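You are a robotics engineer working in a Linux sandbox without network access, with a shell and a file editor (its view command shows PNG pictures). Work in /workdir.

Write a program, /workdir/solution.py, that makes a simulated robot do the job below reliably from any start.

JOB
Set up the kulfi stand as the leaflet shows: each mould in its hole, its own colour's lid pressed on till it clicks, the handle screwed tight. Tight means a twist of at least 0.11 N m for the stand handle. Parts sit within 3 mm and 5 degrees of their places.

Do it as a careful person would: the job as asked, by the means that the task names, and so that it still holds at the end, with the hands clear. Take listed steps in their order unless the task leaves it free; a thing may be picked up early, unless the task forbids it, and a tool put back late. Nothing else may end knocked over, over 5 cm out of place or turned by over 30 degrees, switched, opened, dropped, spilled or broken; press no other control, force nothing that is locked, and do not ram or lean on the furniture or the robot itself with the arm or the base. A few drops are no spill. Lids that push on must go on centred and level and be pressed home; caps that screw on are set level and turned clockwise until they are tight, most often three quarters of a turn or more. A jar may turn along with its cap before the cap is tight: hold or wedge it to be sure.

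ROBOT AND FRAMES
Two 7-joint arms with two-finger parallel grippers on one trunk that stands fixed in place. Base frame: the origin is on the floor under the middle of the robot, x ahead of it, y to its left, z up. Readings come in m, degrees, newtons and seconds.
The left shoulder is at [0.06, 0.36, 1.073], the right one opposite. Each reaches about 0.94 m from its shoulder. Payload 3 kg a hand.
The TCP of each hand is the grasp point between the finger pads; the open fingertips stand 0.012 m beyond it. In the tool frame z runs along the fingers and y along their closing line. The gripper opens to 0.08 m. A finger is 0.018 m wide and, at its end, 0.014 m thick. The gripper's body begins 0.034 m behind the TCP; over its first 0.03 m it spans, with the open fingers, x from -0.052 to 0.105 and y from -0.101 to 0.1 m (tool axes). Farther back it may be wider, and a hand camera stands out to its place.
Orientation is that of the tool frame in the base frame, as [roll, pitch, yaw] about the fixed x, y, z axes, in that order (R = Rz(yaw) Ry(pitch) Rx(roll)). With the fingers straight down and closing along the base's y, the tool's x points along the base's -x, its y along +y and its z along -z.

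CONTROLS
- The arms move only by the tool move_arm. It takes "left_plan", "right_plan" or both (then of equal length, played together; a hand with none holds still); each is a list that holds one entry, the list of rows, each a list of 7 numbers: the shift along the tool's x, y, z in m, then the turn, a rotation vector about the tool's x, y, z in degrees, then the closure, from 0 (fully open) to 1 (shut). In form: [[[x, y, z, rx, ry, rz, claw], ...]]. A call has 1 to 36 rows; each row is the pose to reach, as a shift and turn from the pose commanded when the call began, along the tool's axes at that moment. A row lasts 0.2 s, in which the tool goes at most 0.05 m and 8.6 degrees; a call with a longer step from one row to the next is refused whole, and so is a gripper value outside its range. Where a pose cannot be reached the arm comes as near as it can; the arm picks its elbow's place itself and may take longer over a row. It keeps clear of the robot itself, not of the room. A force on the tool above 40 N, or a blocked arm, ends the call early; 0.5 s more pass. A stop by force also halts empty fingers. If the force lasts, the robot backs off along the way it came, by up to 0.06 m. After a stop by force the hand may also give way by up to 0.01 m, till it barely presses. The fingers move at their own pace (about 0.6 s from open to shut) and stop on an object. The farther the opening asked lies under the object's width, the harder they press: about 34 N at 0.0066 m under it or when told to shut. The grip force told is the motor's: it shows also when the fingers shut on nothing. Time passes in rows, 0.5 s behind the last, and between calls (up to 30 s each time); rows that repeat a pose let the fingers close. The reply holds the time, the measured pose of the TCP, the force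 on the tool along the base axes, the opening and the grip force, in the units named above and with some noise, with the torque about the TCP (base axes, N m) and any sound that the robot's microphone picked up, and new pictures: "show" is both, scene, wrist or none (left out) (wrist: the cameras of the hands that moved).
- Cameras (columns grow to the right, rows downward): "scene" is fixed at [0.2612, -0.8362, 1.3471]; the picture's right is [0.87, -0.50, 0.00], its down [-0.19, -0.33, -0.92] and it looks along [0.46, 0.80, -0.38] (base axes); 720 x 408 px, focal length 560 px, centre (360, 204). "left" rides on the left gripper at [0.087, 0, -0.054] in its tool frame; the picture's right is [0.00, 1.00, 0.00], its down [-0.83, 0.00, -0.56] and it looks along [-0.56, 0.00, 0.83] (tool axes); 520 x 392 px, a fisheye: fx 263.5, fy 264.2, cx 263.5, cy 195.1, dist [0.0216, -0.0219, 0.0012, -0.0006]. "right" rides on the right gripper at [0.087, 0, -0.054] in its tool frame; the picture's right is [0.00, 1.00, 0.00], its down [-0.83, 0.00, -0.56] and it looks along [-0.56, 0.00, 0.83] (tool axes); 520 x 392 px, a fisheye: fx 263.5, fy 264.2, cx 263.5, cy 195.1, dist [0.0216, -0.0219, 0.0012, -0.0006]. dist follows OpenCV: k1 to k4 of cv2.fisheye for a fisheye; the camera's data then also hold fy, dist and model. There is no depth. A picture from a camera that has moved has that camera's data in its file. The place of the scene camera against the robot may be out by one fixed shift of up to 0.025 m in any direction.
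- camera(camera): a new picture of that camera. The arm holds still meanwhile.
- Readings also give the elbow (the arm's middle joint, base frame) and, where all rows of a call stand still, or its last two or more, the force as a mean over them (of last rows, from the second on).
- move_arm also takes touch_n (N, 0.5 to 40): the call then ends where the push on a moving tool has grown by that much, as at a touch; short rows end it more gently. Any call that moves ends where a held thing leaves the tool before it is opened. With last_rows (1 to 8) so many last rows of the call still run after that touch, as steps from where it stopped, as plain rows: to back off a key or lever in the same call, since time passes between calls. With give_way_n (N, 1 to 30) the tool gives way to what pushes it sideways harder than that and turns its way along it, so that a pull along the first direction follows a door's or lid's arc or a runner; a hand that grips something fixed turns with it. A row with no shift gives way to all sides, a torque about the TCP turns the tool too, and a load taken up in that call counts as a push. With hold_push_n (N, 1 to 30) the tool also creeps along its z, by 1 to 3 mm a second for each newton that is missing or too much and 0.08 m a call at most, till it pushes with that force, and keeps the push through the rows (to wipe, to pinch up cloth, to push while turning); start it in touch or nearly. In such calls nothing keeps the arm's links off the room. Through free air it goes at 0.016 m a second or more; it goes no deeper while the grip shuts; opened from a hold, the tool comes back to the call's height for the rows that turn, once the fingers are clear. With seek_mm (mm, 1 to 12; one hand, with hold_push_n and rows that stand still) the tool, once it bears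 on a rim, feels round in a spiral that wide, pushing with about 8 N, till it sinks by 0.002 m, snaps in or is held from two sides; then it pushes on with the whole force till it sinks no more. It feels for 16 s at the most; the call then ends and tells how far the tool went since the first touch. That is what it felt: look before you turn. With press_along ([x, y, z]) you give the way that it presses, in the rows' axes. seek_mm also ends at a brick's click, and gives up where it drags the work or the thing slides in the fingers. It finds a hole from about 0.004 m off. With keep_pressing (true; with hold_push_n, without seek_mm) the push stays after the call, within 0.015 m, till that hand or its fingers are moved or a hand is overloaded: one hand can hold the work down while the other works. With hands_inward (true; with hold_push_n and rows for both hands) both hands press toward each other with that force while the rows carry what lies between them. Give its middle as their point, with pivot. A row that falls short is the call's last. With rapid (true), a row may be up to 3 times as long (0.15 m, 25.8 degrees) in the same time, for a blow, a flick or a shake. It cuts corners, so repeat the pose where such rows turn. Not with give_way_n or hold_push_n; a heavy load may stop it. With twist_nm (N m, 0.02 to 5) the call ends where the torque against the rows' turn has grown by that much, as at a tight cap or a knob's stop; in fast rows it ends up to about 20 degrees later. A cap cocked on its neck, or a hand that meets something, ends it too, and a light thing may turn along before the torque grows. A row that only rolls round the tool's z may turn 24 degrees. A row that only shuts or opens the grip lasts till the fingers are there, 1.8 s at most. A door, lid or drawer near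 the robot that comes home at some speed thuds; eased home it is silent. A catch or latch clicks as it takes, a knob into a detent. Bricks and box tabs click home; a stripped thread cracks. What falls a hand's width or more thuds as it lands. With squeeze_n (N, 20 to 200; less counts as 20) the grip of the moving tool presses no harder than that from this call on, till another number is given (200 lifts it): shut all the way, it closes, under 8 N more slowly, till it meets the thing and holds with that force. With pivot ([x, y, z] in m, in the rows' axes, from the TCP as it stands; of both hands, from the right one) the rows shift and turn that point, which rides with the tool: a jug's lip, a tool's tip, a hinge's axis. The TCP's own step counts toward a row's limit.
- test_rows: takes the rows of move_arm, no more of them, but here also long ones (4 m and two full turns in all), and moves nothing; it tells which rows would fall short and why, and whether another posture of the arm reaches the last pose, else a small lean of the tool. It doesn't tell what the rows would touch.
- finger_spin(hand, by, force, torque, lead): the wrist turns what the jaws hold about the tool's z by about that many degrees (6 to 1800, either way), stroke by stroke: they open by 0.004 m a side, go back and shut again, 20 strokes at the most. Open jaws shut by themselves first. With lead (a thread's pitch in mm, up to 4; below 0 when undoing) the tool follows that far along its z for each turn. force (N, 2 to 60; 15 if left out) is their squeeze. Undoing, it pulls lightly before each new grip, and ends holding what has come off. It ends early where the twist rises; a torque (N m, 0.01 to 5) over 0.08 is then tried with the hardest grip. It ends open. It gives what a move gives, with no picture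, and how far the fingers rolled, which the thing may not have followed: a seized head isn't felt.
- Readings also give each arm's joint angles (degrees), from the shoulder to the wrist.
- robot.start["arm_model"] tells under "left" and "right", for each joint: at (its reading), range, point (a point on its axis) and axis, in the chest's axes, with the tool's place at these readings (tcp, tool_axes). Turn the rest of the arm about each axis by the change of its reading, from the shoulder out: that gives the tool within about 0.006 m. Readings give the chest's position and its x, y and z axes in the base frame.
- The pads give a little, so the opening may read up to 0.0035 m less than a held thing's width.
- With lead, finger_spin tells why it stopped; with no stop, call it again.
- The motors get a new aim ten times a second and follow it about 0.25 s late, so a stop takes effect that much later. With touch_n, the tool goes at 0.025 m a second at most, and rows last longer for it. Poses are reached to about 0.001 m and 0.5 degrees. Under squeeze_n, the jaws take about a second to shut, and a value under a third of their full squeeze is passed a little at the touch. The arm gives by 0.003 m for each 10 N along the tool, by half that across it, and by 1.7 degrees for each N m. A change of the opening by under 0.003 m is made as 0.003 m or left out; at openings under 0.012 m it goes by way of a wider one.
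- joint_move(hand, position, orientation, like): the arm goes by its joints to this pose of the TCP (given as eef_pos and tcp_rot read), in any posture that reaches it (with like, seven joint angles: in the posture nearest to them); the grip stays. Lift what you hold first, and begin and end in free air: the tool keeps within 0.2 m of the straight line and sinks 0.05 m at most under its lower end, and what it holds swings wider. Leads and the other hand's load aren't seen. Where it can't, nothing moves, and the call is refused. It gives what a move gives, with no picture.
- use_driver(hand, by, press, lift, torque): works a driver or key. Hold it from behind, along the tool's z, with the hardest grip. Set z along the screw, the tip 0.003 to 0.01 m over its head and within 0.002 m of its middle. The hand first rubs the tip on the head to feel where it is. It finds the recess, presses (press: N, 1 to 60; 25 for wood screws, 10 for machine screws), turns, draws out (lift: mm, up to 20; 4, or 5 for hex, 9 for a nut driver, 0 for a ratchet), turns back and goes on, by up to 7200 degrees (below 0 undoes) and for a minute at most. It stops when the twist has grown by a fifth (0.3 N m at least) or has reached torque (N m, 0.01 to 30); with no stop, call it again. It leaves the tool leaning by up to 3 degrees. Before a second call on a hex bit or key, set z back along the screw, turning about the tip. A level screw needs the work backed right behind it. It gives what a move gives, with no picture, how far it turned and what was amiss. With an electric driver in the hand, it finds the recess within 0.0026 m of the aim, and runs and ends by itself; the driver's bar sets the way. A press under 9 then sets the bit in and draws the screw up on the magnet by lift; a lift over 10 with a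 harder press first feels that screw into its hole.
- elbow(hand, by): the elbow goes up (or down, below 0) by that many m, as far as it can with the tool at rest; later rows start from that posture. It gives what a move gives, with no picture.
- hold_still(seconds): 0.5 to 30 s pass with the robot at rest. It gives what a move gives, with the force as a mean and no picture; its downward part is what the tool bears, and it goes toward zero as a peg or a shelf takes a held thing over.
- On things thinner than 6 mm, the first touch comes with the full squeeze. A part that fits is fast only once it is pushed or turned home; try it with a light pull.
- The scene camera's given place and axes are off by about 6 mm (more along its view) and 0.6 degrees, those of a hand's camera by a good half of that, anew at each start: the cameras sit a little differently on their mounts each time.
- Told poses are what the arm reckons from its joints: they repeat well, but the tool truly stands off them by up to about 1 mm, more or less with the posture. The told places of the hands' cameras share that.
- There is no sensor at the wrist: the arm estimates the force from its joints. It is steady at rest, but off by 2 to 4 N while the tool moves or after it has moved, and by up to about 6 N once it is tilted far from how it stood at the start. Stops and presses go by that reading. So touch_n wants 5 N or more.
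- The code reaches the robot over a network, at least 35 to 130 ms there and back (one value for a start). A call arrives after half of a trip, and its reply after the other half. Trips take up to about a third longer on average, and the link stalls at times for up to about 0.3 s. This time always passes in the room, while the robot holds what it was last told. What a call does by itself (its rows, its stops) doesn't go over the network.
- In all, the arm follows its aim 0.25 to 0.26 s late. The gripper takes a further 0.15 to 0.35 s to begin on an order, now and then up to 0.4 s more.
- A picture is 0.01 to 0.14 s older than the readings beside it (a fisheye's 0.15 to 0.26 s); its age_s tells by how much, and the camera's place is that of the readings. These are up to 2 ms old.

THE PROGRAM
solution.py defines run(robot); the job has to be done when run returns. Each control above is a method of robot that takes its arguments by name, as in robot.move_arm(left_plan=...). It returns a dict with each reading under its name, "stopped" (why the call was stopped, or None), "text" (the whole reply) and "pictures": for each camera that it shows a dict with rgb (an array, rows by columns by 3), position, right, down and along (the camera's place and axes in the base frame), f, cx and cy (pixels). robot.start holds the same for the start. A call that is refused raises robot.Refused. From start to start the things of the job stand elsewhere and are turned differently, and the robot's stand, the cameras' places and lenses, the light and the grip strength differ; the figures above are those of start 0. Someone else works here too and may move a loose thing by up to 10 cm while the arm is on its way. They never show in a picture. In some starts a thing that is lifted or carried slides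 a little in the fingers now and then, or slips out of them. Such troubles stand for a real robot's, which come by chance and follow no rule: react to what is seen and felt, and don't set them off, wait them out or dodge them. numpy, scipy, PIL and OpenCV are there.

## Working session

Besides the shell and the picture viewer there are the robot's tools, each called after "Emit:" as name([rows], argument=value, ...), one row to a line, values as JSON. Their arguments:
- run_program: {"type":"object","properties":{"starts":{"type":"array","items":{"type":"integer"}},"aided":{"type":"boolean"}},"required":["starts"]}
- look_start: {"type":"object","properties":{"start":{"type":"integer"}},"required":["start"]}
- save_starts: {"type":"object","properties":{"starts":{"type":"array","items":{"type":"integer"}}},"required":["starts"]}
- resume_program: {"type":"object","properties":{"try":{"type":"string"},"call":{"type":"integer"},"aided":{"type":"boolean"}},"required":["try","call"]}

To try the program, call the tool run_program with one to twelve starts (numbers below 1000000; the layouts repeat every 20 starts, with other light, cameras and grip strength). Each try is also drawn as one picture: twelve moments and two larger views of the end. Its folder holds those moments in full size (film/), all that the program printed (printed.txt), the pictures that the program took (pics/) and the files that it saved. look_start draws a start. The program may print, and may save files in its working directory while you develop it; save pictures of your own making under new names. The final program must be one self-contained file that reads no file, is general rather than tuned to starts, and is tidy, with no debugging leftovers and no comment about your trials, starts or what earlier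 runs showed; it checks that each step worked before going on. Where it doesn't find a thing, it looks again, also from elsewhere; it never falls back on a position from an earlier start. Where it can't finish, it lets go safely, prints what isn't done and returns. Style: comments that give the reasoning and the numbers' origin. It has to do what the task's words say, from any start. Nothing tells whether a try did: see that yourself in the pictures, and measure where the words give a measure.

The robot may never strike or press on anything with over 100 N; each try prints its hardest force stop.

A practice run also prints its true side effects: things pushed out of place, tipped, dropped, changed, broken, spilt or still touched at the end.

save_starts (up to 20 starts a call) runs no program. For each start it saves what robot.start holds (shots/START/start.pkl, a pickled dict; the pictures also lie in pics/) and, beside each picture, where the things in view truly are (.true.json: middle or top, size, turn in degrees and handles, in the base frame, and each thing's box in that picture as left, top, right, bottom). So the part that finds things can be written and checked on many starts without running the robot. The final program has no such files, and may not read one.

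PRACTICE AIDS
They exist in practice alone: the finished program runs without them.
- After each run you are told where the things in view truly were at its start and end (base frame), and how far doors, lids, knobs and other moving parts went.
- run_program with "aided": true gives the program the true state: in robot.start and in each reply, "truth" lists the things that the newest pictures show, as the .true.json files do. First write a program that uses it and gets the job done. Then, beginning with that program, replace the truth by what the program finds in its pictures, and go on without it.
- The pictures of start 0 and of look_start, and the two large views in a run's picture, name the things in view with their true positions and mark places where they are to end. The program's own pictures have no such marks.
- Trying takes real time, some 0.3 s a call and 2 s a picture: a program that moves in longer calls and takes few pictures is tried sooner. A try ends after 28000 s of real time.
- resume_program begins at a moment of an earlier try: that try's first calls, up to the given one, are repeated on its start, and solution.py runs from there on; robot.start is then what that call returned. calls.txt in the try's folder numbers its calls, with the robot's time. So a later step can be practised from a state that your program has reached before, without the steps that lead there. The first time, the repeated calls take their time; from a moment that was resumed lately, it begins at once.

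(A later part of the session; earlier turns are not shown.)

Emit:
run_program(starts=[801,802,803,804,806,809], aided=true)

```text
start 801: the program ran to its end; ended at 806 s after 352 calls; force stops 0; side effects: none; picture: runs/020_start801/film.png
truly, at the start (base frame, m): kulfi stand middle [0.741, 0.087, 0.907], turned -82.0 degrees; green kulfi mould middle [0.783, 0.41, 0.882], turned -88.0 degrees; orange kulfi mould middle [0.783, 0.33, 0.882], turned -88.0 degrees; pink kulfi mould middle [0.783, 0.25, 0.882], turned -88.0 degrees; green kulfi mould middle [0.782, -0.17, 0.882], turned -88.0 degrees; orange kulfi mould middle [0.782, -0.25, 0.882], turned -88.0 degrees; pink kulfi mould middle [0.782, -0.09, 0.882], turned -88.0 degrees; green mould lid middle [0.678, 0.25, 0.873], turned 180.0 degrees; orange mould lid middle [0.678, 0.41, 0.873], turned 180.0 degrees; pink mould lid middle [0.678, 0.33, 0.873], turned 180.0 degrees; green mould lid middle [0.678, -0.17, 0.873], turned 180.0 degrees; orange mould lid middle [0.678, -0.25, 0.873], turned 180.0 degrees; pink mould lid middle [0.678, -0.09, 0.873], turned 180.0 degrees; stand handle middle [0.714, -0.354, 0.902], turned -153.0 degrees; kitchen scale tare button middle [0.664, 0.525, 0.879], slid to -0.0 (shut 0.0, open 0.002); grey tray middle [0.74, -0.17, 0.866], turned -90.0 degrees
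truly, at the end (base frame, m): kulfi stand middle [0.74, 0.087, 0.907], turned -88.0 degrees; green kulfi mould middle [0.743, 0.027, 0.916], turned 130.0 degrees; orange kulfi mould middle [0.709, 0.199, 0.886], turned 131.0 degrees; pink kulfi mould middle [0.689, 0.056, 0.916], turned 120.0 degrees; green kulfi mould middle [0.738, 0.147, 0.916], turned 78.0 degrees; orange kulfi mould middle [0.793, 0.059, 0.916], turned 63.0 degrees; pink kulfi mould middle [0.792, 0.119, 0.916], turned 77.0 degrees; green mould lid middle [0.738, 0.147, 0.955], turned 173.0 degrees; orange mould lid middle [0.793, 0.059, 0.955], turned 73.0 degrees; pink mould lid middle [0.792, 0.119, 0.955], turned 134.0 degrees; green mould lid middle [0.743, 0.027, 0.955], turned -160.0 degrees; orange mould lid middle [0.678, -0.25, 0.873], turned 180.0 degrees; pink mould lid middle [0.689, 0.056, 0.955], turned 175.0 degrees; stand handle middle [0.74, 0.087, 0.98], turned -115.0 degrees; kitchen scale tare button middle [0.664, 0.525, 0.879], slid to -0.0 (shut 0.0, open 0.002); grey tray middle [0.74, -0.17, 0.866], turned -90.0 degrees
truly, parts that move: kitchen scale tare button slides from 0 (shut) to 2 (open) mm: -0 at the start, -0 to -0 on the way, -0 at the end
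240 INJECT orange mould 2 [-6.0, 92.0, 115.0]
249 Setback: the orange mould slipped out of the left hand.
278 Setback: there is no room to take the orange mould.
306 Setback: there is no room to take the orange mould.
335 Setback: there is no room to take the orange mould.
364 Setback: there is no room to take the orange mould.
458 Setback: the left hand missed the orange lid.
492 INJECT orange lid 5 [-9.0, 243.0, 118.0]
499 Setback: the orange lid slipped out of the left hand.
637 INJECT white handle None [-17.0, -331.0, 118.0]
644 Setback: the white handle slipped out of the right hand.
806 Not done: the orange mould at 150 degrees is not in its hole.

start 802: the program ran to its end; ended at 906 s after 414 calls; force stops 0; side effects: none; picture: runs/020_start802/film.png
truly, at the start (base frame, m): kulfi stand middle [0.62, -0.008, 0.907], turned -86.0 degrees; green kulfi mould middle [0.683, 0.31, 0.882], turned -88.0 degrees; orange kulfi mould middle [0.683, 0.23, 0.882], turned -88.0 degrees; pink kulfi mould middle [0.683, 0.15, 0.882], turned -88.0 degrees; green kulfi mould middle [0.676, -0.263, 0.882], turned -89.0 degrees; orange kulfi mould middle [0.673, -0.342, 0.882], turned -89.0 degrees; pink kulfi mould middle [0.679, -0.183, 0.882], turned -89.0 degrees; green mould lid middle [0.578, 0.15, 0.873], turned 180.0 degrees; orange mould lid middle [0.578, 0.31, 0.873], turned 180.0 degrees; pink mould lid middle [0.578, 0.23, 0.873], turned 180.0 degrees; green mould lid middle [0.571, -0.259, 0.873], turned 178.0 degrees; orange mould lid middle [0.569, -0.339, 0.873], turned 178.0 degrees; pink mould lid middle [0.574, -0.179, 0.873], turned 178.0 degrees; stand handle middle [0.65, -0.441, 0.902], turned -179.0 degrees; grey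 tray middle [0.633, -0.261, 0.866], turned -92.0 degrees; blue tray middle [0.64, 0.23, 0.866], turned -90.0 degrees
truly, at the end (base frame, m): kulfi stand middle [0.621, -0.01, 0.907], turned -88.0 degrees; green kulfi mould middle [0.622, -0.07, 0.916], turned 4.0 degrees; orange kulfi mould middle [0.673, -0.037, 0.916], turned 159.0 degrees; pink kulfi mould middle [0.57, -0.041, 0.916], turned 113.0 degrees; green kulfi mould middle [0.619, 0.049, 0.916], turned 90.0 degrees; orange kulfi mould middle [0.568, 0.018, 0.916], turned 52.0 degrees; pink kulfi mould middle [0.671, 0.023, 0.916], turned 78.0 degrees; green mould lid middle [0.619, 0.049, 0.955], turned -149.0 degrees; orange mould lid middle [0.568, 0.018, 0.955], turned 75.0 degrees; pink mould lid middle [0.671, 0.023, 0.955], turned 134.0 degrees; green mould lid middle [0.622, -0.07, 0.955], turned -162.0 degrees; orange mould lid middle [0.673, -0.037, 0.955], turned -113.0 degrees; pink mould lid middle [0.57, -0.041, 0.955], turned 113.0 degrees; stand handle middle [0.621, -0.01, 0.98], turned -137.0 degrees; kitchen scale tare button middle [0.564, 0.425, 0.879], slid to -0.0 (shut 0.0, open 0.002); grey tray middle [0.633, -0.263, 0.866], turned -92.0 degrees
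truly, parts that move: kitchen scale tare button slides from 0 (shut) to 2 (open) mm: -0 at the start, -0 to -0 on the way, -0 at the end
134 INJECT green mould 4 [2.0, 125.0, 115.0]
143 Setback: the green mould slipped out of the left hand.
178 Setback: the green mould is no longer where it was.
232 Setback: the green mould is no longer where it was.
287 Setback: the green mould is no longer where it was.
521 INJECT pink lid 0 [-36.0, 240.0, 108.0]
527 Setback: the pink lid slipped out of the left hand.
576 Setback: the right hand missed the orange lid.
736 INJECT white handle None [20.0, -261.0, 118.0]
744 Setback: the white handle slipped out of the right hand.
906 The kulfi stand is set up.

start 803: the program ran to its end; ended at 773 s after 381 calls; force stops 0; side effects: kulfi mould4 on the floor; picture: runs/020_start803/film.png
truly, at the start (base frame, m): kulfi stand middle [0.682, -0.051, 0.907], turned -90.0 degrees; green kulfi mould middle [0.733, 0.26, 0.882], turned -88.0 degrees; orange kulfi mould middle [0.733, 0.18, 0.882], turned -88.0 degrees; pink kulfi mould middle [0.733, 0.1, 0.882], turned -88.0 degrees; green kulfi mould middle [0.732, -0.32, 0.882], turned -88.0 degrees; orange kulfi mould middle [0.732, -0.4, 0.882], turned -88.0 degrees; pink kulfi mould middle [0.732, -0.24, 0.882], turned -88.0 degrees; green mould lid middle [0.628, 0.1, 0.873], turned 180.0 degrees; orange mould lid middle [0.628, 0.26, 0.873], turned 180.0 degrees; pink mould lid middle [0.628, 0.18, 0.873], turned 180.0 degrees; green mould lid middle [0.628, -0.32, 0.873], turned 180.0 degrees; orange mould lid middle [0.628, -0.4, 0.873], turned 180.0 degrees; pink mould lid middle [0.628, -0.24, 0.873], turned 180.0 degrees; stand handle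 middle [0.685, -0.527, 0.902], turned 164.0 degrees; blue tray middle [0.69, 0.18, 0.866], turned -90.0 degrees; kitchen scale tare button middle [0.614, 0.375, 0.879], slid to -0.0 (shut 0.0, open 0.002)
truly, at the end (base frame, m): kulfi stand middle [0.681, -0.05, 0.907], turned -96.0 degrees; green kulfi mould middle [0.675, -0.109, 0.916], turned 121.0 degrees; orange kulfi mould middle [0.73, -0.084, 0.916], turned 151.0 degrees; pink kulfi mould middle [0.736, -0.025, 0.916], turned 126.0 degrees; green kulfi mould middle [0.687, 0.008, 0.916], turned 70.0 degrees; orange kulfi mould middle [0.606, 0.302, 0.018], turned -4.0 degrees; pink kulfi mould middle [0.627, -0.074, 0.916], turned 62.0 degrees; green mould lid middle [0.687, 0.008, 0.955], turned 175.0 degrees; orange mould lid middle [0.628, 0.26, 0.873], turned 180.0 degrees; pink mould lid middle [0.627, -0.074, 0.955], turned 146.0 degrees; green mould lid middle [0.675, -0.109, 0.955], turned -168.0 degrees; orange mould lid middle [0.73, -0.084, 0.955], turned -134.0 degrees; pink mould lid middle [0.736, -0.025, 0.955], turned 111.0 degrees; stand handle middle [0.681, -0.05, 0.98], turned -166.0 degrees; kitchen scale tare button middle [0.614, 0.375, 0.879], slid to -0.0 (shut 0.0, open 0.002); grey tray middle [0.69, -0.32, 0.866], turned -90.0 degrees
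truly, parts that move: kitchen scale tare button slides from 0 (shut) to 2 (open) mm: -0 at the start, -0 to -0 on the way, -0 at the end
228 INJECT orange mould 2 [-22.0, -66.0, 120.0]
237 Setback: the orange mould slipped out of the right hand.
277 Setback: no loose orange mould was found.
313 Setback: no loose orange mould was found.
350 Setback: no loose orange mould was found.
386 Setback: no loose orange mould was found.
544 INJECT green lid 1 [-52.0, 150.0, 79.0]
550 Setback: the green lid slipped out of the left hand.
600 INJECT white handle None [3.0, -307.0, 118.0]
607 Setback: the white handle slipped out of the right hand.
773 Not done: the orange mould at 150 degrees is not in its hole.

start 804: the program ran to its end; ended at 813 s after 404 calls; force stops 0; side effects: kulfi mould2 on the floor; picture: runs/020_start804/film.png
truly, at the start (base frame, m): kulfi stand middle [0.69, 0.033, 0.907], turned -96.0 degrees; green kulfi mould middle [0.722, 0.363, 0.882], turned -89.0 degrees; orange kulfi mould middle [0.72, 0.283, 0.882], turned -89.0 degrees; pink kulfi mould middle [0.717, 0.203, 0.882], turned -89.0 degrees; green kulfi mould middle [0.729, -0.209, 0.882], turned -86.0 degrees; orange kulfi mould middle [0.731, -0.289, 0.882], turned -86.0 degrees; pink kulfi mould middle [0.728, -0.129, 0.882], turned -86.0 degrees; green mould lid middle [0.613, 0.206, 0.873], turned 178.0 degrees; orange mould lid middle [0.618, 0.366, 0.873], turned 178.0 degrees; pink mould lid middle [0.615, 0.286, 0.873], turned 178.0 degrees; green mould lid middle [0.625, -0.211, 0.873], turned -179.0 degrees; orange mould lid middle [0.626, -0.291, 0.873], turned -179.0 degrees; pink mould lid middle [0.623, -0.131, 0.873], turned -179.0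 degrees; stand handle middle [0.688, -0.403, 0.902], turned 162.0 degrees; blue tray middle [0.677, 0.284, 0.866], turned -92.0 degrees; grey tray middle [0.687, -0.21, 0.866], turned -89.0 degrees
truly, at the end (base frame, m): kulfi stand middle [0.691, 0.034, 0.907], turned -94.0 degrees; green kulfi mould middle [0.688, -0.026, 0.916], turned 138.0 degrees; orange kulfi mould middle [0.742, 0.0, 0.916], turned 154.0 degrees; pink kulfi mould middle [0.192, 0.518, 0.018], turned 20.0 degrees; green kulfi mould middle [0.695, 0.094, 0.916], turned 84.0 degrees; orange kulfi mould middle [0.641, 0.068, 0.916], turned 81.0 degrees; pink kulfi mould middle [0.745, 0.061, 0.916], turned 83.0 degrees; green mould lid middle [0.695, 0.094, 0.955], turned 168.0 degrees; orange mould lid middle [0.641, 0.068, 0.955], turned 165.0 degrees; pink mould lid middle [0.745, 0.061, 0.955], turned 114.0 degrees; green mould lid middle [0.688, -0.026, 0.955], turned -146.0 degrees; orange mould lid middle [0.742, 0.0, 0.955], turned -122.0 degrees; pink mould lid middle [0.624, -0.129, 0.873], turned -179.0 degrees; stand handle middle [0.691, 0.034, 0.98], turned -162.0 degrees; blue tray middle [0.678, 0.282, 0.866], turned -92.0 degrees; kitchen scale tare button middle [0.614, 0.475, 0.879], slid to -0.0 (shut 0.0, open 0.002)
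truly, parts that move: kitchen scale tare button slides from 0 (shut) to 2 (open) mm: -0 at the start, -0 to -0 on the way, -0 at the end
180 INJECT pink mould 3 [-7.0, 81.0, 115.0]
189 Setback: the pink mould slipped out of the left hand.
230 Setback: no loose pink mould was found.
267 Setback: no loose pink mould was found.
306 Setback: no loose pink mould was found.
343 Setback: no loose pink mould was found.
452 INJECT pink lid 0 [-27.0, 171.0, 118.0]
458 Setback: the pink lid slipped out of the left hand.
621 INJECT white handle None [-1.0, -393.0, 118.0]
627 Setback: the white handle slipped out of the right hand.
813 Not done: the pink mould at -150 degrees is not in its hole.

start 806: the program ran to its end; ended at 768 s after 357 calls; force stops 0; side effects: none; picture: runs/020_start806/film.png
truly, at the start (base frame, m): kulfi stand middle [0.681, -0.074, 0.907], turned -86.0 degrees; green kulfi mould middle [0.731, 0.247, 0.882], turned -89.0 degrees; orange kulfi mould middle [0.73, 0.167, 0.882], turned -89.0 degrees; pink kulfi mould middle [0.728, 0.087, 0.882], turned -89.0 degrees; green kulfi mould middle [0.725, -0.318, 0.882], turned -91.0 degrees; orange kulfi mould middle [0.72, -0.398, 0.882], turned -91.0 degrees; pink kulfi mould middle [0.729, -0.238, 0.882], turned -91.0 degrees; green mould lid middle [0.624, 0.089, 0.873], turned 179.0 degrees; orange mould lid middle [0.627, 0.249, 0.873], turned 179.0 degrees; pink mould lid middle [0.625, 0.169, 0.873], turned 179.0 degrees; green mould lid middle [0.62, -0.312, 0.873], turned 177.0 degrees; orange mould lid middle [0.616, -0.392, 0.873], turned 177.0 degrees; pink mould lid middle [0.625, -0.232, 0.873], turned 177.0 degrees; stand handle middle [0.696, -0.498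, 0.902], turned 170.0 degrees; blue tray middle [0.687, 0.168, 0.866], turned -91.0 degrees; kitchen scale tare button middle [0.614, 0.375, 0.879], slid to -0.0 (shut 0.0, open 0.002)
truly, at the end (base frame, m): kulfi stand middle [0.682, -0.069, 0.907], turned -88.0 degrees; green kulfi mould middle [0.683, -0.128, 0.916], turned 125.0 degrees; orange kulfi mould middle [0.735, -0.096, 0.916], turned 161.0 degrees; pink kulfi mould middle [0.734, -0.038, 0.916], turned 137.0 degrees; green kulfi mould middle [0.68, -0.01, 0.916], turned 44.0 degrees; orange kulfi mould middle [0.629, -0.041, 0.916], turned 48.0 degrees; pink kulfi mould middle [0.631, -0.1, 0.916], turned 65.0 degrees; green mould lid middle [0.68, -0.01, 0.955], turned -166.0 degrees; orange mould lid middle [0.629, -0.041, 0.955], turned 76.0 degrees; pink mould lid middle [0.631, -0.1, 0.955], turned 139.0 degrees; green mould lid middle [0.683, -0.128, 0.955], turned 176.0 degrees; orange mould lid middle [0.735, -0.096, 0.955], turned -126.0 degrees; pink mould lid middle [0.734, -0.038, 0.955], turned 115.0 degrees; stand handle middle [0.682, -0.069, 0.98], turned 128.0 degrees; grey tray middle [0.679, -0.318, 0.866], turned -93.0 degrees; blue tray middle [0.687, 0.168, 0.866], turned -91.0 degrees
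truly, parts that move: kitchen scale tare button slides from 0 (shut) to 2 (open) mm: -0 at the start, -0 to -0 on the way, -0 at the end
282 INJECT green mould 1 [-2.0, -100.0, 114.0]
291 Setback: the green mould slipped out of the right hand.
436 INJECT green lid 4 [-13.0, -107.0, 118.0]
442 Setback: the green lid slipped out of the right hand.
576 INJECT white handle None [6.0, -115.0, 118.0]
584 Setback: the white handle slipped out of the right hand.
768 Not done: the handle is not on.

start 809: the program ran to its end; ended at 790 s after 354 calls; force stops 0; side effects: none; picture: runs/020_start809/film.png
truly, at the start (base frame, m): kulfi stand middle [0.627, -0.005, 0.907], turned -88.0 degrees; green kulfi mould middle [0.675, 0.316, 0.882], turned -86.0 degrees; orange kulfi mould middle [0.677, 0.236, 0.882], turned -86.0 degrees; pink kulfi mould middle [0.679, 0.157, 0.882], turned -86.0 degrees; green kulfi mould middle [0.674, -0.257, 0.882], turned -90.0 degrees; orange kulfi mould middle [0.67, -0.337, 0.882], turned -90.0 degrees; pink kulfi mould middle [0.678, -0.177, 0.882], turned -90.0 degrees; green mould lid middle [0.574, 0.154, 0.873], turned -179.0 degrees; orange mould lid middle [0.571, 0.314, 0.873], turned -179.0 degrees; pink mould lid middle [0.573, 0.234, 0.873], turned -179.0 degrees; green mould lid middle [0.57, -0.252, 0.873], turned 177.0 degrees; orange mould lid middle [0.566, -0.332, 0.873], turned 177.0 degrees; pink mould lid middle [0.574, -0.172, 0.873], turned 177.0 degrees; stand handle middle [0.667, -0.472, 0.902], turned -164.0 degrees; grey tray middle [0.632, -0.255, 0.866], turned -93.0 degrees; blue tray middle [0.635, 0.236, 0.866], turned -89.0 degrees
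truly, at the end (base frame, m): kulfi stand middle [0.628, -0.006, 0.907], turned -89.0 degrees; green kulfi mould middle [0.628, -0.066, 0.916], turned 130.0 degrees; orange kulfi mould middle [0.679, -0.035, 0.916], turned 134.0 degrees; pink kulfi mould middle [0.575, -0.036, 0.916], turned 115.0 degrees; green kulfi mould middle [0.673, -0.264, 0.882], turned -89.0 degrees; orange kulfi mould middle [0.575, 0.023, 0.916], turned 54.0 degrees; pink kulfi mould middle [0.72, -0.235, 0.886], turned -119.0 degrees; green mould lid middle [0.574, 0.154, 0.873], turned -179.0 degrees; orange mould lid middle [0.575, 0.023, 0.955], turned 131.0 degrees; pink mould lid middle [0.573, 0.234, 0.873], turned -179.0 degrees; green mould lid middle [0.628, -0.066, 0.955], turned -167.0 degrees; orange mould lid middle [0.679, -0.035, 0.955], turned -153.0 degrees; pink mould lid middle [0.575, -0.036, 0.955], turned 107.0 degrees; stand handle middle [0.628, -0.006, 0.98], turned -129.0 degrees; kitchen scale tare button middle [0.564, 0.425, 0.879], slid to -0.0 (shut 0.0, open 0.002); grey tray middle [0.632, -0.255, 0.866], turned -93.0 degrees
truly, parts that move: kitchen scale tare button slides from 0 (shut) to 2 (open) mm: -0 at the start, -0 to -0 on the way, -0 at the end
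44 INJECT pink mould 0 [16.0, -98.0, 111.0]
53 Setback: the pink mould slipped out of the right hand.
82 Setback: there is no room to take the pink mould.
113 Setback: there is no room to take the pink mould.
142 Setback: there is no room to take the pink mould.
173 Setback: there is no room to take the pink mould.
370 Setback: there is no room to take the green mould.
395 Setback: there is no room to take the green mould.
418 Setback: there is no room to take the green mould.
441 Setback: there is no room to take the green mould.
466 Setback: there is no room to take the green mould.
562 INJECT orange lid 2 [-53.0, 320.0, 113.0]
569 Setback: the orange lid slipped out of the left hand.
620 INJECT white handle None [36.0, -398.0, 118.0]
626 Setback: the white handle slipped out of the right hand.
790 Not done: the pink mould at 30 degrees is not in its hole; the green mould at 90 degrees is not in its hole.
```

```bash
cd /workdir && ls && ls runs | tail -20 && wc -l src/*.py && cat dev/build.sh && cat dev/inject3.py
```

```text
dev
pics
runs
shots
solution.py
src
start0
v
017_start713
017_start734
017_start756
018_start300
018_start524
018_start566
018_start608
018_start650
018_start734
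019_start300
019_start524
019_start566
019_start608
019_start650
020_start801
020_start802
020_start803
020_start804
020_start806
020_start809
  179 src/a_geom.py
  376 src/b_vision.py
  214 src/c_arm.py
  654 src/d_job.py
 1423 total
cd /workdir; cat src/a_geom.py src/b_vision.py src/c_arm.py src/d_job.py > /tmp/core.py
if [ "$1" = final ]; then cp /tmp/core.py solution.py; else cat /tmp/core.py dev/wrap.py $1 > solution.py; fi
python3 -c "import solution" && wc -l solution.py; rm -rf __pycache__

# ======================= development: deliberate drops from carrying height
import zlib as _zlib
_INJ={}
def _drop(arm):
    c=float(1-(arm.width+0.012)/FULL_OPENING); r=arm.robot
    r.move_arm(**{arm.name+'_plan':[[[0,0,0,0,0,0,c]]*2]},show='none'); r.move_arm(**{arm.name+'_plan':[[[0,0,0,0,0,0,1.0]]*2]},show='none')
_fill=Job.fill; _move=Arm.move
def _f(self,kind,hole,again):
    if not _INJ:
        g=np.random.default_rng(_zlib.crc32(repr(self.arms[0].robot.start['left_eef_pos']).encode()))
        _INJ['plan']={('mould',int(g.integers(6))):g.uniform(0.2,1),('lid',int(g.integers(6))):g.uniform(0.2,1),('handle',None):g.uniform(0.2,0.8)}
    _INJ['now']=(kind,hole); _fill(self,kind,hole,again)
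Job.fill=_f
def _m(self,*goals,**k):
    if self.held and self.source and len(goals)>1 and _INJ.get('now') in _INJ.get('plan',{}):
        f=_INJ['plan'].pop(_INJ['now']); P=[self.aim,*goals]; d=np.cumsum([0]+[a.distance(b)+1e-6 for a,b in zip(P,P[1:])]); i=int(np.searchsorted(d,f*d[-1])); t=(f*d[-1]-d[i-1])/(d[i]-d[i-1])
        a,b=P[i-1],P[i]; mid=Pose(a.at+t*(b.at-a.at),a.axes@Rotation.from_rotvec(t*Rotation.from_matrix(a.axes.T@b.axes).as_rotvec()).as_matrix())
        _move(self,*P[1:i],mid); print('INJECT',self.held,_INJ['now'][1],_r(mid.at-_STATE['job'].stand.at,1e3,0)); _drop(self)
    _move(self,*goals,**k)
Arm.move=_m
```

```bash
cd /workdir && cat src/d_job.py
```

```text
# ------------------------------------------------------------------------------------ grasps

# The pads' opening on the way down and after letting go: the part's width and 4 to 9 mm a side.
OPENINGS = {"mould": 0.050, "lid": 0.054, "handle": 0.050}
# What the opening reads with a part in the grip. The low ends are the mould's cone and the handle's
# stem. A mould that reads more is caught by its flange, on which it would pivot.
WIDTHS = {"mould": (0.027, 0.037), "lid": (0.041, 0.049), "handle": (0.010, 0.035)}
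# How far under its top the fingertips reach on a part taken from above: short of the mould's flange,
# 4 mm short of the lid's lower edge, and just past the handle's knob.
TIP_DEPTH = {"mould": 0.0123, "lid": 0.0134, "handle": 0.021}
# How far behind its top a lying part is taken: this leaves its top end free for the other hand.
GRIP_BEHIND = {"mould": 0.032, "handle": 0.040}
# The TCP stands this far back from a grasp while the camera looks at the part.
HOVER = 0.07
# The leaflet leans back by this angle and stands behind the stand and the moulds.
LEAFLET_LEAN = 25


@dataclass(eq=False)
class Grasp:
    """A pose of the tool with the part in it. The cost is the clearance that it takes to make up for the choice."""
    tool: Pose
    part: Pose
    opening: float
    cost: float


def grip_depth(kind, lean):
    """The TCP's depth under the part's top. The fingertips end 0.012 m past the TCP and 0.009 m to each side."""
    return TIP_DEPTH[kind] - 0.012 * np.cos(np.radians(lean)) - 0.009 * np.sin(np.radians(lean))


def held_from_above(kind, lean):
    """A part's pose in tool axes after an upright grasp."""
    return Pose(-grip_depth(kind, lean) * Z, hand_axes(0, lean)).inverse()


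def tool_for(hold, axes, place):
    """The tool pose, with about these axes, that brings a part held so to a place."""
    axes = swing(axes @ hold.axis, place.axis) @ axes
    return Pose(place.at - axes @ hold.at, axes)


def standing_grasps(part, lean):
    grasps = []
    for yaw in range(-90, 91, 5):
        tool = Pose(part.pose.backed(grip_depth(part.kind, lean)).at, hand_axes(yaw, lean))
        # Closing at under 40 degrees to straight ahead, a fingertip would land on the tray's front rim.
        grasps.append(Grasp(tool, part.pose, OPENINGS[part.kind], 2e-5 * abs(yaw) + 0.005 * (abs(yaw) > 50)))
    return grasps


def lying_grasps(part):
    """Ways of taking a lying part across its axis, with the camera over its lower end.

    Square across, the 0.2 m palm would land on the stand's plate at the moulds next to it. So the
    hand may be rolled about the part, and skewed by as much as a mould can swivel between its
    chocks (26 degrees): the closing pads then turn it square about its middle.
    """
    middle, grasps = part.pose.backed(0.044).at, []
    for skew, roll, lean in product(range(-25, 26, 5), (-14, -7, 0, 7, 14), (0, 10, 20)):
        axis = turn(Z, skew) @ part.pose.axis
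        squared = pointing(middle + 0.044 * axis, axis)
        tool = Pose(squared.backed(GRIP_BEHIND[part.kind]).at, turn(axis, roll) @ hand_axes(bearing(axis), lean))
        # The TCP stays a little over the axis, which keeps the fingertips off the chocks, and a
        # skewed part takes up more of the opening.
        grasps.append(Grasp(tool.backed(0.005 + abs(roll) / 7000), squared, 0.056 + abs(skew) / 1500,
                            1.2e-4 * abs(skew) + 2e-4 * abs(roll) + 5e-5 * abs(lean - 10)))
    return grasps


def seating_grasps(part, home, azimuth):
    """Ways of bringing a held part home. Lids and handle go on level; a mould's cone rights itself."""
    grasps = []
    for yaw, tilt in product(range(-180, 180, 5), (0, -6, 6, -12, 12) if part.kind == "mould" else (0,)):
        # A tilted mould still passes through the hole's middle, and its flange lands earlier.
        axis = turn(Z, yaw) @ turn(Y, tilt) @ Z
        top = SEATED_TOP[part.kind] + 0.022 * np.sin(np.radians(abs(tilt)))
        place = pointing(home.at + top * axis, axis)
        grasps.append(Grasp(tool_for(part.pose, hand_axes(yaw, 10), place), place, OPENINGS[part.kind],
                            2e-5 * abs(wrapped(yaw - azimuth)) + 6e-4 * abs(tilt)))
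    return grasps


# --------------------------------------------------------------------------------------- job

# Enough for a step to get over a moved part, a slip and a poor view in a row.
ATTEMPTS = 5
# How much of the stand's outline a fit must match: beyond doubt, to go on with while the stand is not yet
# known, and to go on with near where it was last seen, when a hand and a part may shade it.
STAND_SURE, STAND_FOUND, STAND_TRACKED = 0.72, 0.55, 0.45
# The handle's thread is three turns long and 4 mm deep.
THREAD_TURN, THREAD_DEPTH = 1080, 0.004
# The job asks for 0.11 N m. A reading of the twist is good to about 0.03 N m, at worst to 0.09 N m.
TIGHT, TWIST_ERROR, WORST_TWIST_ERROR = 0.11, 0.03, 0.09


def colour_for(hole):
    return "white" if hole is None else PLAN[hole]


def count_near(pose, poses, within):
    return sum(pose.distance(other) < within for other in poses)


class Job:
    def __init__(self, robot):
        self.arms = Arm(robot, "left"), Arm(robot, "right")
        # Until the stand is found, this is the middle of the search: straight ahead, within both arms' reach.
        self.stand = Pose(np.array([0.65, 0, PLATE_TOP]), turn(Z, FIRST_HOLE))
        self.leaflet_foot = None
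        # The loose parts, the poses in which they were first seen, and poses where a close look found none.
        self.loose, self.laid_out, self.vacant = [], [], []
        # What is in each hole; the key None is the stud.
        self.seated = {}
        self.clicked = set()
        # How far the handle has been turned, and the twist that it took at the end of each stroke.
        self.screwed, self.twists = 0, [0, 0]
        self.setbacks = 0

    def other(self, arm):
        return self.arms[arm is self.arms[0]]

    def nearest_arm(self, at):
        return min(self.arms, key=lambda arm: np.linalg.norm(at - arm.shoulder))

    def home(self, kind, hole):
        return hole_pose(self.stand, hole, SEATED_TOP[kind])

    def rest_pose(self, arm):
        """Over the arm's own tray, clear of the other arm's work, with the whole tray in view."""
        return arm.reachable(Pose(self.stand.at + (-0.07, 0.31 * arm.side, 0.17), hand_axes(0, 5)))

    def park(self, arm):
        if arm.aim.distance(self.rest_pose(arm)) > 0.02:
            arm.move(*arm.route(self.rest_pose(arm)))
        arm.raise_elbow()

    # ---- finding things

    def find_stand(self):
        """Search the middle of the worktop, from where the hands are and then from other places."""
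        score, stand = best_fit(search_stand(arm.look(), self.stand, 0.3, {}) for arm in self.arms)
        for x, y, arm in product((0.62, 0.54), (0.16, 0.26), self.arms):
            if score > STAND_SURE:
                break
            view = arm.look_from(Pose(np.array([x, y * arm.side, 1.15]), hand_axes(0, 10)))
            score, stand = best_fit([(score, stand), search_stand(view, self.stand, 0.3, {})])
        if score < STAND_FOUND:
            raise Setback("the stand was not found")
        self.stand = levelled(stand)

    def calibrate_camera(self, arm):
        """The cameras sit up to 6 mm off their told places; the lids need about 1 mm."""
        # After a setback the views are taken from other angles.
        views = [arm.look_from(Pose(self.stand.at + 0.115 * Z, hand_axes((yaw - 10 * self.setbacks) * arm.side, lean)))
                 for yaw, lean in ((-70, 12), (0, 5), (55, 8))]
        score, error, stand = calibrate(views, self.stand)
        if score < 0.6:
            # The stand may have been moved since it was found.
            seen, found = search_stand(views[1], self.stand, 0.12, {})
            if seen > 0.4:
                score, error, stand = calibrate(views, found)
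        if score < STAND_FOUND or np.linalg.norm(error.at) > 0.016:
            raise Setback(f"the {arm.name} camera's views of the stand do not agree")
        arm.mount_error, self.stand = error, levelled(stand)

    def prepare(self):
        self.find_stand()
        for arm in self.arms:
            if arm.mount_error is ORIGIN:
                self.park(self.other(arm))
                self.calibrate_camera(arm)
                self.park(arm)
        # The holes are all alike, so the first is whichever is nearest to where the leaflet shows it.
        offset = bearing(self.stand.axes[:, 0]) - FIRST_HOLE
        self.stand = Pose(self.stand.at, turn(Z, FIRST_HOLE + wrapped(offset, 60)))
        self.survey()
        self.laid_out = [part.pose for part in self.loose]
        # The leaflet's foot is behind the stand and behind the trays, which end 0.02 m past the moulds.
        mouths = [part.pose.at[0] + 0.02 for part in self.loose if part.kind == "mould"]
        self.leaflet_foot = np.array([max(self.stand.at[0] + 0.085, np.median(mouths or [0])), 0, WORKTOP])

    def could_be_loose(self, pose):
        """What is in the stand is not loose, nor is a print on the leaflet, which is 0.5 m wide and behind it."""
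        ahead, aside, _ = pose.backed(0.044).at - self.stand.at
        return gap(STAND_SHAPE, self.stand, pose.at) > -0.005 and ahead < (0.105 if abs(aside) < 0.3 else 0.2)

    def note_loose(self, view, centre, half, kinds=tuple(SHAPES), colours=(*HUES, "white")):
        """Bring the list of loose parts up to date with what a view shows round a place."""
        for kind, colour in product(kinds, colours):
            if (kind == "handle") != (colour == "white"):
                continue
            poses = [pose for pose in search_loose(view, kind, colour, centre, half) if self.could_be_loose(pose)]
            for pose in poses[:1] if kind == "handle" else poses:
                self.loose = [part for part in self.loose
                              if (part.kind, part.colour) != (kind, colour) or part.pose.distance(pose) > 0.03]
                self.loose.append(Part(kind, colour, pose))

    def survey(self):
        self.loose = []
        for arm in self.arms:
            view = arm.look_from(self.rest_pose(arm))
            self.note_loose(view, view.tool.at, 0.28)

    def loose_parts(self, kind, colour, expected=1):
        """The known loose parts of a kind and colour; if some are missing, look again, also from elsewhere."""
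        def known():
            return [part for part in self.loose if (part.kind, part.colour) == (kind, colour)]
        for shift, arm in product(((0, 0, 0), (0.05, -0.13, -0.03), (0.05, 0.13, 0), (-0.08, -0.2, 0)), self.arms):
            if len(known()) >= expected:
                break
            view = arm.look_from(self.rest_pose(arm).shifted(np.multiply(shift, (1, arm.side, 1))), FULL_OPENING)
            self.note_loose(view, view.tool.at, 0.28, (kind,), (colour,))
            self.park(arm)
        if not known():
            raise Setback(f"no loose {colour} {kind} was found")
        return known()

    def track_stand(self, view, seated, screens=()):
        """Measure where the stand is now; tells how far its holes are from where they were thought to be."""
        score, stand = fit(stand_outline(view, seated, screens), self.stand, STAND_LEEWAY)
        if score < 0.6:
            # It may have been moved, by up to 0.1 m.
            score, stand = best_fit([(score, stand), search_stand(view, self.stand, 0.13, seated, screens)])
        if score < STAND_TRACKED:
            raise Setback("the stand is not in view")
        before, self.stand = self.stand, levelled(stand)
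        return max(hole_pose(before, hole).distance(hole_pose(self.stand, hole)) for hole in ORDER)

    @staticmethod
    def track_held(views, holder):
        part = holder.held
        score, pose = fit_held(views, holder.pose, part)
        # With hardly half of the outline matched, what was known before is the better guess.
        if score < 0.55:
            return
        # A lid or the handle was measured just as well where it stood, so the mean counts unless it has slid.
        slid = pose.distance(part.pose) > 0.002 or angle_between(pose.axis, part.pose.axis) > 4
        part.pose = pose if slid or part.kind == "mould" else part.pose.shifted((pose.at - part.pose.at) / 2)

    def note_seated(self, view, kind, hole):
        """Record a part as being in its place if the view shows it there; tells whether it does."""
        seated = {**self.seated, hole: kind}
        self.track_stand(view, seated)
        solids = seated_solids(self.stand, seated)
        shape, pose = solids.pop(hole)
        outline = part_outline(view, shape, colour_for(hole), solids.values())
        # A lid that is not pressed home, or the handle before it is screwed down, stands a little higher.
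        score, found = fit(outline, pose, (0.001, 0.001, 0.002, 1, 1, 1), spans=(8, 4, 3, 2))
        # A lid's outline half fits a bare mould, and the white handle is partly lost against the white plate.
        there = score > (0.36 if kind == "handle" else 0.65) and found.distance(pose.shifted(0.002 * Z)) < 0.005
        if there:
            self.seated = seated
        return there

    def look_at_place(self, kind, hole):
        """Bring the nearer hand over a place in the stand; gives that arm and its view."""
        top = self.home(kind, hole).at
        arm = self.nearest_arm(top)
        self.park(self.other(arm))
        return arm, arm.look_from(Pose(top + HOVER * Z, hand_axes(arm.azimuth(top), 10)), OPENINGS[kind])

    # ---- choosing grasps

    def roomiest(self, arm, grasps, solids, lift):
        """The best of some grasps and its room, which is below zero if it collides or is out of reach."""
        def room(grasp):
            points = grasp.tool.world(hand_points(grasp.opening))
            # The leaflet and the pots beside it count as one leaning wall, as wide as the trays.
            facing = points[abs(points[:, 1] - self.stand.at[1]) < 0.4]
            to_wall = (self.leaflet_foot - facing) @ (turn(Y, LEAFLET_LEAN) @ X)
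            # Clearance beyond 12 mm is of no further use.
            clearance = min(to_wall.min(initial=0.012), *(gap(shape, pose, points).min() for shape, pose in solids))
            too_far = max(0, arm.overreach(grasp.tool), arm.overreach(grasp.tool.shifted(lift * Z)))
            return clearance - 2 * too_far - max(0, abs(arm.wrist(grasp.tool)) - WRIST_RANGE)
        best = max(grasps, key=lambda grasp: room(grasp) - grasp.cost)
        return room(best), best

    def plan_place(self, arm, part, hole):
        """How an arm brings a part home, given how the part sits in its hand."""
        solids = [solid for k, solid in seated_solids(self.stand, self.seated).items() if k != hole]
        # The fingertips are meant to come within 5 mm of the plate, so it counts as that much lower.
        solids.append((STAND_SHAPE, self.stand.shifted(-0.007 * Z)))
        place = hole_pose(self.stand, hole)
< truncated lines 286-358 >
...elf.close_in(arm, part, hole)
        room, grasp = self.plan_pick(arm, part, hole)
        if room < -0.003:
            raise Setback(f"there is no room to take the {part}")
        arm.move(grasp.tool.backed(0.05), opening=grasp.opening)
        # A touch in the last few millimetres is a fingertip on the tray's rim or a chock, and deep enough.
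        if arm.feel(grasp.tool, 10):
            if arm.pose.distance(grasp.tool) > 0.005:
                raise Setback(f"the {arm.name} hand met something over the {part}")
            arm.move(arm.aim.backed(0.001))
        self.take(arm, part, grasp.part)
        self.loose.remove(part)
        arm.source = grasp
        arm.move(arm.aim.shifted(0.03 * Z) if part.pose.upright else arm.aim.backed(0.03), step=0.015)

    @staticmethod
    def take(arm, part, pose):
        """Shut the hand on a part at that pose and check by the opening that it has it."""
        # The thin moulds go oval in the full grip of 34 N.
        arm.grip(0, squeeze_n=24 if part.kind == "mould" else 200)
        least, most = WIDTHS[part.kind]
        if part.kind == "mould" and most < arm.width < 0.046:
            # A pad has caught the flange, so the hand shuts again farther from it. On the neck a little
            # will do; a lying mould has been drawn some 7 mm along by its flange as the pads turned it.
            on_neck = pose.local(arm.pose.at)[2] > -0.015
            arm.grip(0.052)
            arm.feel(arm.aim.shifted((0.003 if on_neck else -0.007) * pose.axis), 10)
            arm.grip(0)
            pose = pose if on_neck else pose.backed(0.007)
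        if not least < arm.width < most:
            arm.grip(FULL_OPENING if arm.width > 0.05 else 0.06)
            raise Setback(f"the {arm.name} hand missed the {part}")
        # The pads centre it between them.
        local = arm.pose.inverse() @ pose
        arm.held = Part(part.kind, part.colour, pointing(local.at * (1, 0, 1), unit(local.axis * (1, 0, 1))))
        arm.source = None

    def hand_over(self, giver, taker, lean):
        """Pass a part over the stand, its top tilted towards the taker so that the two palms stay apart."""
        part = giver.held
        # At this height its lower end clears the filled stand, and both wrists are within their ranges.
        offered = pointing(self.stand.at + (-0.04, 0.02 * taker.side, 0.148), turn(X, -36 * taker.side) @ Z)
        giver.move(giver.reachable(giver.aim.raised_to(TRAVEL_HEIGHT - 0.02)),
                   tool_for(part.pose, hand_axes(90 * taker.side, 55), offered))

        def top_grasp():
            place = giver.pose @ part.pose
            return tool_for(held_from_above(part.kind, lean), hand_axes(-90 * taker.side, lean + 36), place), place
        tool, place = top_grasp()
        view = taker.look(tool.shifted(0.12 * place.axis), tool.shifted(0.045 * place.axis), opening=0.064)
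        self.track_held([view, giver.look()], giver)
        tool, place = top_grasp()
        taker.move(tool.shifted(0.025 * place.axis))
        if taker.feel(tool, 10):
            raise Setback("the hands met at the handover")
        self.take(taker, part, place)
        giver.let_go(0.06)
        giver.move(giver.aim.backed(0.08), self.rest_pose(giver))
        giver.raise_elbow()

    def fetch(self, kind, hole):
        """Get the part for a hole into a hand that holds it from above; gives that arm."""
        if not self.holder():
            part = self.choose_part(kind, hole)
            picker = self.nearest_arm(part.pose.at)
            self.park(self.other(picker))
            self.pick(picker, part, hole)
        arm = self.holder()
        if arm.source and not arm.source.part.upright:
            self.hand_over(arm, self.other(arm), self.best_lean(self.other(arm), kind, hole))
        return self.holder()

    def holder(self):
        return next((arm for arm in self.arms if arm.held), None)

    # ---- placing

    def line_up(self, arm, hole, height):
        """Hold the part that high over its place, measure both there, and give the grasp that seats it."""
        part = arm.held
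        for _ in range(4):
            room, seat = self.plan_place(arm, part, hole)
            if room < -0.002:
                raise Setback(f"the {arm.name} hand has no room to put the {part} in as it holds it")
            view = arm.look_from(seat.tool.shifted(height * seat.part.axis))
            hold, centre = part.pose, hole_pose(self.stand, hole).at
            self.track_held([view], arm)
            moved = self.track_stand(view, self.seated, [(part.shape, arm.pose @ part.pose)])
            # Small corrections are made on the way down; after larger ones it plans and looks again.
            if moved < 0.01 and angle_between(hold.axis, part.pose.axis) < 6:
                place = seat.part.shifted(hole_pose(self.stand, hole).at - centre)
                return tool_for(part.pose, seat.tool.axes, place), place.axis
        raise Setback(f"the {part} or the stand does not keep still")

    def back_out(self, arm, kind, hole):
        """Draw the open hand up from a part; tells whether the part is seen to stay in its place."""
        view = arm.look(arm.aim.shifted(0.03 * Z), arm.reachable(arm.aim.shifted(0.075 * Z)))
        return self.note_seated(view, kind, hole)

    def seat_mould(self, arm, hole):
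        seat, axis = self.line_up(arm, hole, 0.1)
        arm.move(seat.shifted(0.08 * axis))
        if not arm.feel(seat.shifted(0.008 * axis), 10):
            arm.feel(seat.shifted(-0.007 * axis), 6, step=0.002)
        # It lands early if it has slid down in the pads, which it can by as much as its neck is long.
        # That deep in the hole it settles by itself; any higher, it stands on something.
        if arm.pose.at[2] > seat.at[2] + 0.013:
            raise Setback(f"the {arm.held} does not go into its hole")

    def lower_on(self, arm, hole, slack):
        """Set a lid on its mould or the handle on its stud, to within slack of being home."""
        for attempt in range(3):
            seat, _ = self.line_up(arm, hole, 0.045)
            arm.move(seat.shifted(0.022 * Z), rest=1)
            arm.feel(seat.shifted(-0.006 * Z), 7, step=0.003)
            if attempt == 2 and arm.pose.at[2] > seat.at[2] + slack:
                # It stands on the rim yet again although it looked right: feel for the way in.
                arm.press(10, still(2), seek_mm=4)
                arm.ease()
            if arm.pose.at[2] < seat.at[2] + slack:
                return
            arm.move(arm.aim.raised_to(seat.at[2] + 0.045))
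        raise Setback(f"the {arm.held} does not go on")

    def seat_lid(self, arm, hole):
        # Before the click it stands 3 mm too high, on the mould's rim 15 mm.
        self.lower_on(arm, hole, 0.006)
        # It clicks at about 18 N, and slides in the pads at about 30 N.
        arm.press(24, still(8))
        arm.ease()

    def seat_handle(self, arm, hole):
        # On the thread's start it stands 4 mm too high, on top of the stud 12 mm.
        self.lower_on(arm, hole, 0.008)

    def push_lid(self, hole):
        """Press a lid that is on but has not clicked with the shut fingertips, which cannot slide off it."""
        arm, view = self.look_at_place("lid", hole)
        self.track_stand(view, self.seated)
        # The leaning fingertips touch with their edge on the camera's side, which goes on the lid's middle.
        under = pointing((0.009, 0, 0.012), held_from_above("lid", self.best_lean(arm, "lid", hole)).axis)
        _, push = self.plan_place(arm, Part("lid", PLAN[hole], under), hole)
        arm.move(*arm.route(arm.reachable(push.tool.shifted(0.02 * Z))), opening=0)
        arm.heard_click = False
        if not arm.feel(push.tool.shifted(-0.006 * Z), 7, step=0.003):
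            raise Setback(f"the {arm.name} hand did not touch the {PLAN[hole]} lid")
        arm.press(30, still(8))
        arm.ease()
        if not arm.heard_click:
            raise Setback(f"the {PLAN[hole]} lid does not click")
        self.clicked.add(hole)
        arm.move(arm.reachable(arm.aim.shifted(0.05 * Z)))

    def fill(self, kind, hole, again):
        """Get a part into its place, going on from wherever a setback has left it."""
        if again and not self.holder():
            # It may have dropped into its place, or anywhere else.
            arm, view = self.look_at_place(kind, hole)
            if self.note_seated(view, kind, hole):
                return
            self.park(arm)
            self.survey()
        arm = self.fetch(kind, hole)
        arm.heard_click = False
        {"mould": self.seat_mould, "lid": self.seat_lid, "handle": self.seat_handle}[kind](arm, hole)
        arm.let_go(OPENINGS[kind])
        # A lid that is all but home may click only as the pads open.
        if kind == "lid" and arm.heard_click:
            self.clicked.add(hole)
        if not self.back_out(arm, kind, hole):
            raise Setback(f"the {colour_for(hole)} {kind} does not sit in its place")

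    # ---- screwing

    @property
    def tight(self):
        return self.twists[-1] > TIGHT + WORST_TWIST_ERROR or min(self.twists[-2:]) > TIGHT + TWIST_ERROR

    def tighten(self):
        """Screw the handle down in strokes until it takes the twist."""
        arm, view = self.look_at_place("handle", None)
        self.track_stand(view, self.seated)
        top = self.home("handle", None).shifted(THREAD_DEPTH / 2 * Z)
        # Each stroke begins 120 degrees to one side of the last joint's middle and may end as far to the other.
        start = Pose(top.backed(grip_depth("handle", 0)).at, hand_axes(arm.neutral_yaw(top.at) + 120, 0))
        arm.move(*arm.route(arm.reachable(start.shifted(0.035 * Z))))
        if arm.feel(start, 10):
            raise Setback(f"the {arm.name} hand met something over the handle")
        while not self.tight:
            if self.screwed > THREAD_TURN + 360:
                raise Setback("the handle does not come tight")
            # The reading of the twist drifts over a long stroke and could miss the thread's end, which would
            # turn the stand along. So the last third of a turn goes in short strokes, and the 20 degrees
            # over which the twist rises in still shorter ones.
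            stroke = np.clip(THREAD_TURN - 120 - self.screwed, 30, 240)
            self.twist_handle(arm, start, top, 10 if self.twists[-1] > WORST_TWIST_ERROR else stroke)
        if not self.back_out(arm, "handle", None):
            del self.seated[None]

    def twist_handle(self, arm, start, top, stroke):
        """One stroke. The hand presses down with it, so that friction on the worktop holds the stand."""
        arm.play(rolling(arm.wrist(arm.pose) - arm.wrist(start), 22))
        arm.aim = arm.pose
        arm.move(start)
        self.take(arm, Part("handle", "white", top), top)
        arm.press(13, still(3))
        if arm.press(13, rolling(stroke, 20 if stroke > 60 else 6), twist_nm=0.25):
            # The stop takes the twist off again, so it is put back on to be measured at rest.
            arm.press(13, rolling(6, 2.5) + [(0, 0, 0, 0, 0, 6)] * 3)
        self.screwed += arm.wrist(start) - arm.wrist(arm.pose)
        # The reading's zero depends on the posture, so the twist is what goes when the hand opens.
        loaded = arm.twist
        arm.ease()
        arm.let_go(OPENINGS["handle"])
        self.twists.append(loaded - arm.twist)

    # ---- the whole job

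    def put_down(self, arm):
        """Lower what a hand holds until it touches, where it was taken from or else on that arm's tray."""
        over_tray = np.r_[self.stand.at[0], self.rest_pose(arm).at[1], TRAY_FLOOR + 0.08]
        spot = arm.source.tool if arm.source else arm.reachable(Pose(over_tray, hand_axes(0, 10)))
        arm.move(*arm.route(arm.reachable(spot.shifted(0.04 * Z))))
        arm.feel(spot, 7, step=0.003)
        arm.let_go(0.06)

    def withdraw(self, arm, giving_up):
        if arm.held:
            arm.move(arm.reachable(arm.aim.raised_to(TRAVEL_HEIGHT)))
            # A fresh grasp undoes a slide. But the handle could topple, and so would a mould held by its neck.
            if giving_up or (arm.source and arm.held.kind != "handle"):
                self.put_down(arm)
        if not arm.held and arm.aim.distance(self.rest_pose(arm)) > 0.02:
            arm.move(arm.reachable(arm.aim.backed(0.05)))
        self.park(arm)

    def recover(self, giving_up):
        """Bring both hands back to rest, the empty one first."""
        for arm in sorted(self.arms, key=lambda arm: bool(arm.held)):
            for count in range(3):
                try:
                    self.withdraw(arm, giving_up)
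                    break
                except Setback as setback:
                    print(f"On the way back, {setback}.")
                    # A way that fails twice is most likely barred by a joint's stop.
                    if count == 1:
                        with suppress(Setback):
                            arm.refold(self.rest_pose(arm))

    def attempt(self, step):
        """Do a step, which is told whether it has been tried before; tells whether it got done."""
        for count in range(ATTEMPTS):
            try:
                step(count > 0)
                return True
            except Setback as setback:
                print(f"Setback: {setback}.")
                self.setbacks += 1
                self.recover(giving_up=count == ATTEMPTS - 1)
        return False

    def work(self):
        if not self.attempt(lambda again: self.prepare()):
            return
        for hole in ORDER:
            self.attempt(partial(self.fill, "mould", hole))
        self.attempt(lambda again: self.survey())
        for hole in ORDER:
            if hole in self.seated and self.attempt(partial(self.fill, "lid", hole)) and hole not in self.clicked:
                self.attempt(lambda again, hole=hole: self.push_lid(hole))
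        if self.attempt(partial(self.fill, "handle", None)):
            self.attempt(lambda again: self.tighten())
        self.recover(giving_up=True)

    def not_done(self):
        faults = []
        for hole in ORDER:
            name = f"{PLAN[hole]} mould at {wrapped(FIRST_HOLE + 60 * hole):.0f} degrees"
            if hole not in self.seated:
                faults.append(f"the {name} is not in its hole")
            elif self.seated[hole] != "lid":
                faults.append(f"the {name} has no lid")
            elif hole not in self.clicked:
                faults.append(f"the lid of the {name} has not clicked")
        if None not in self.seated:
            faults.append("the handle is not on")
        elif not self.tight:
            faults.append("the handle is not tight")
        return faults


def run(robot):
    job = Job(robot)
    job.work()
    faults = job.not_done()
    print(f"Not done: {'; '.join(faults)}." if faults else "The kulfi stand is set up.")
```

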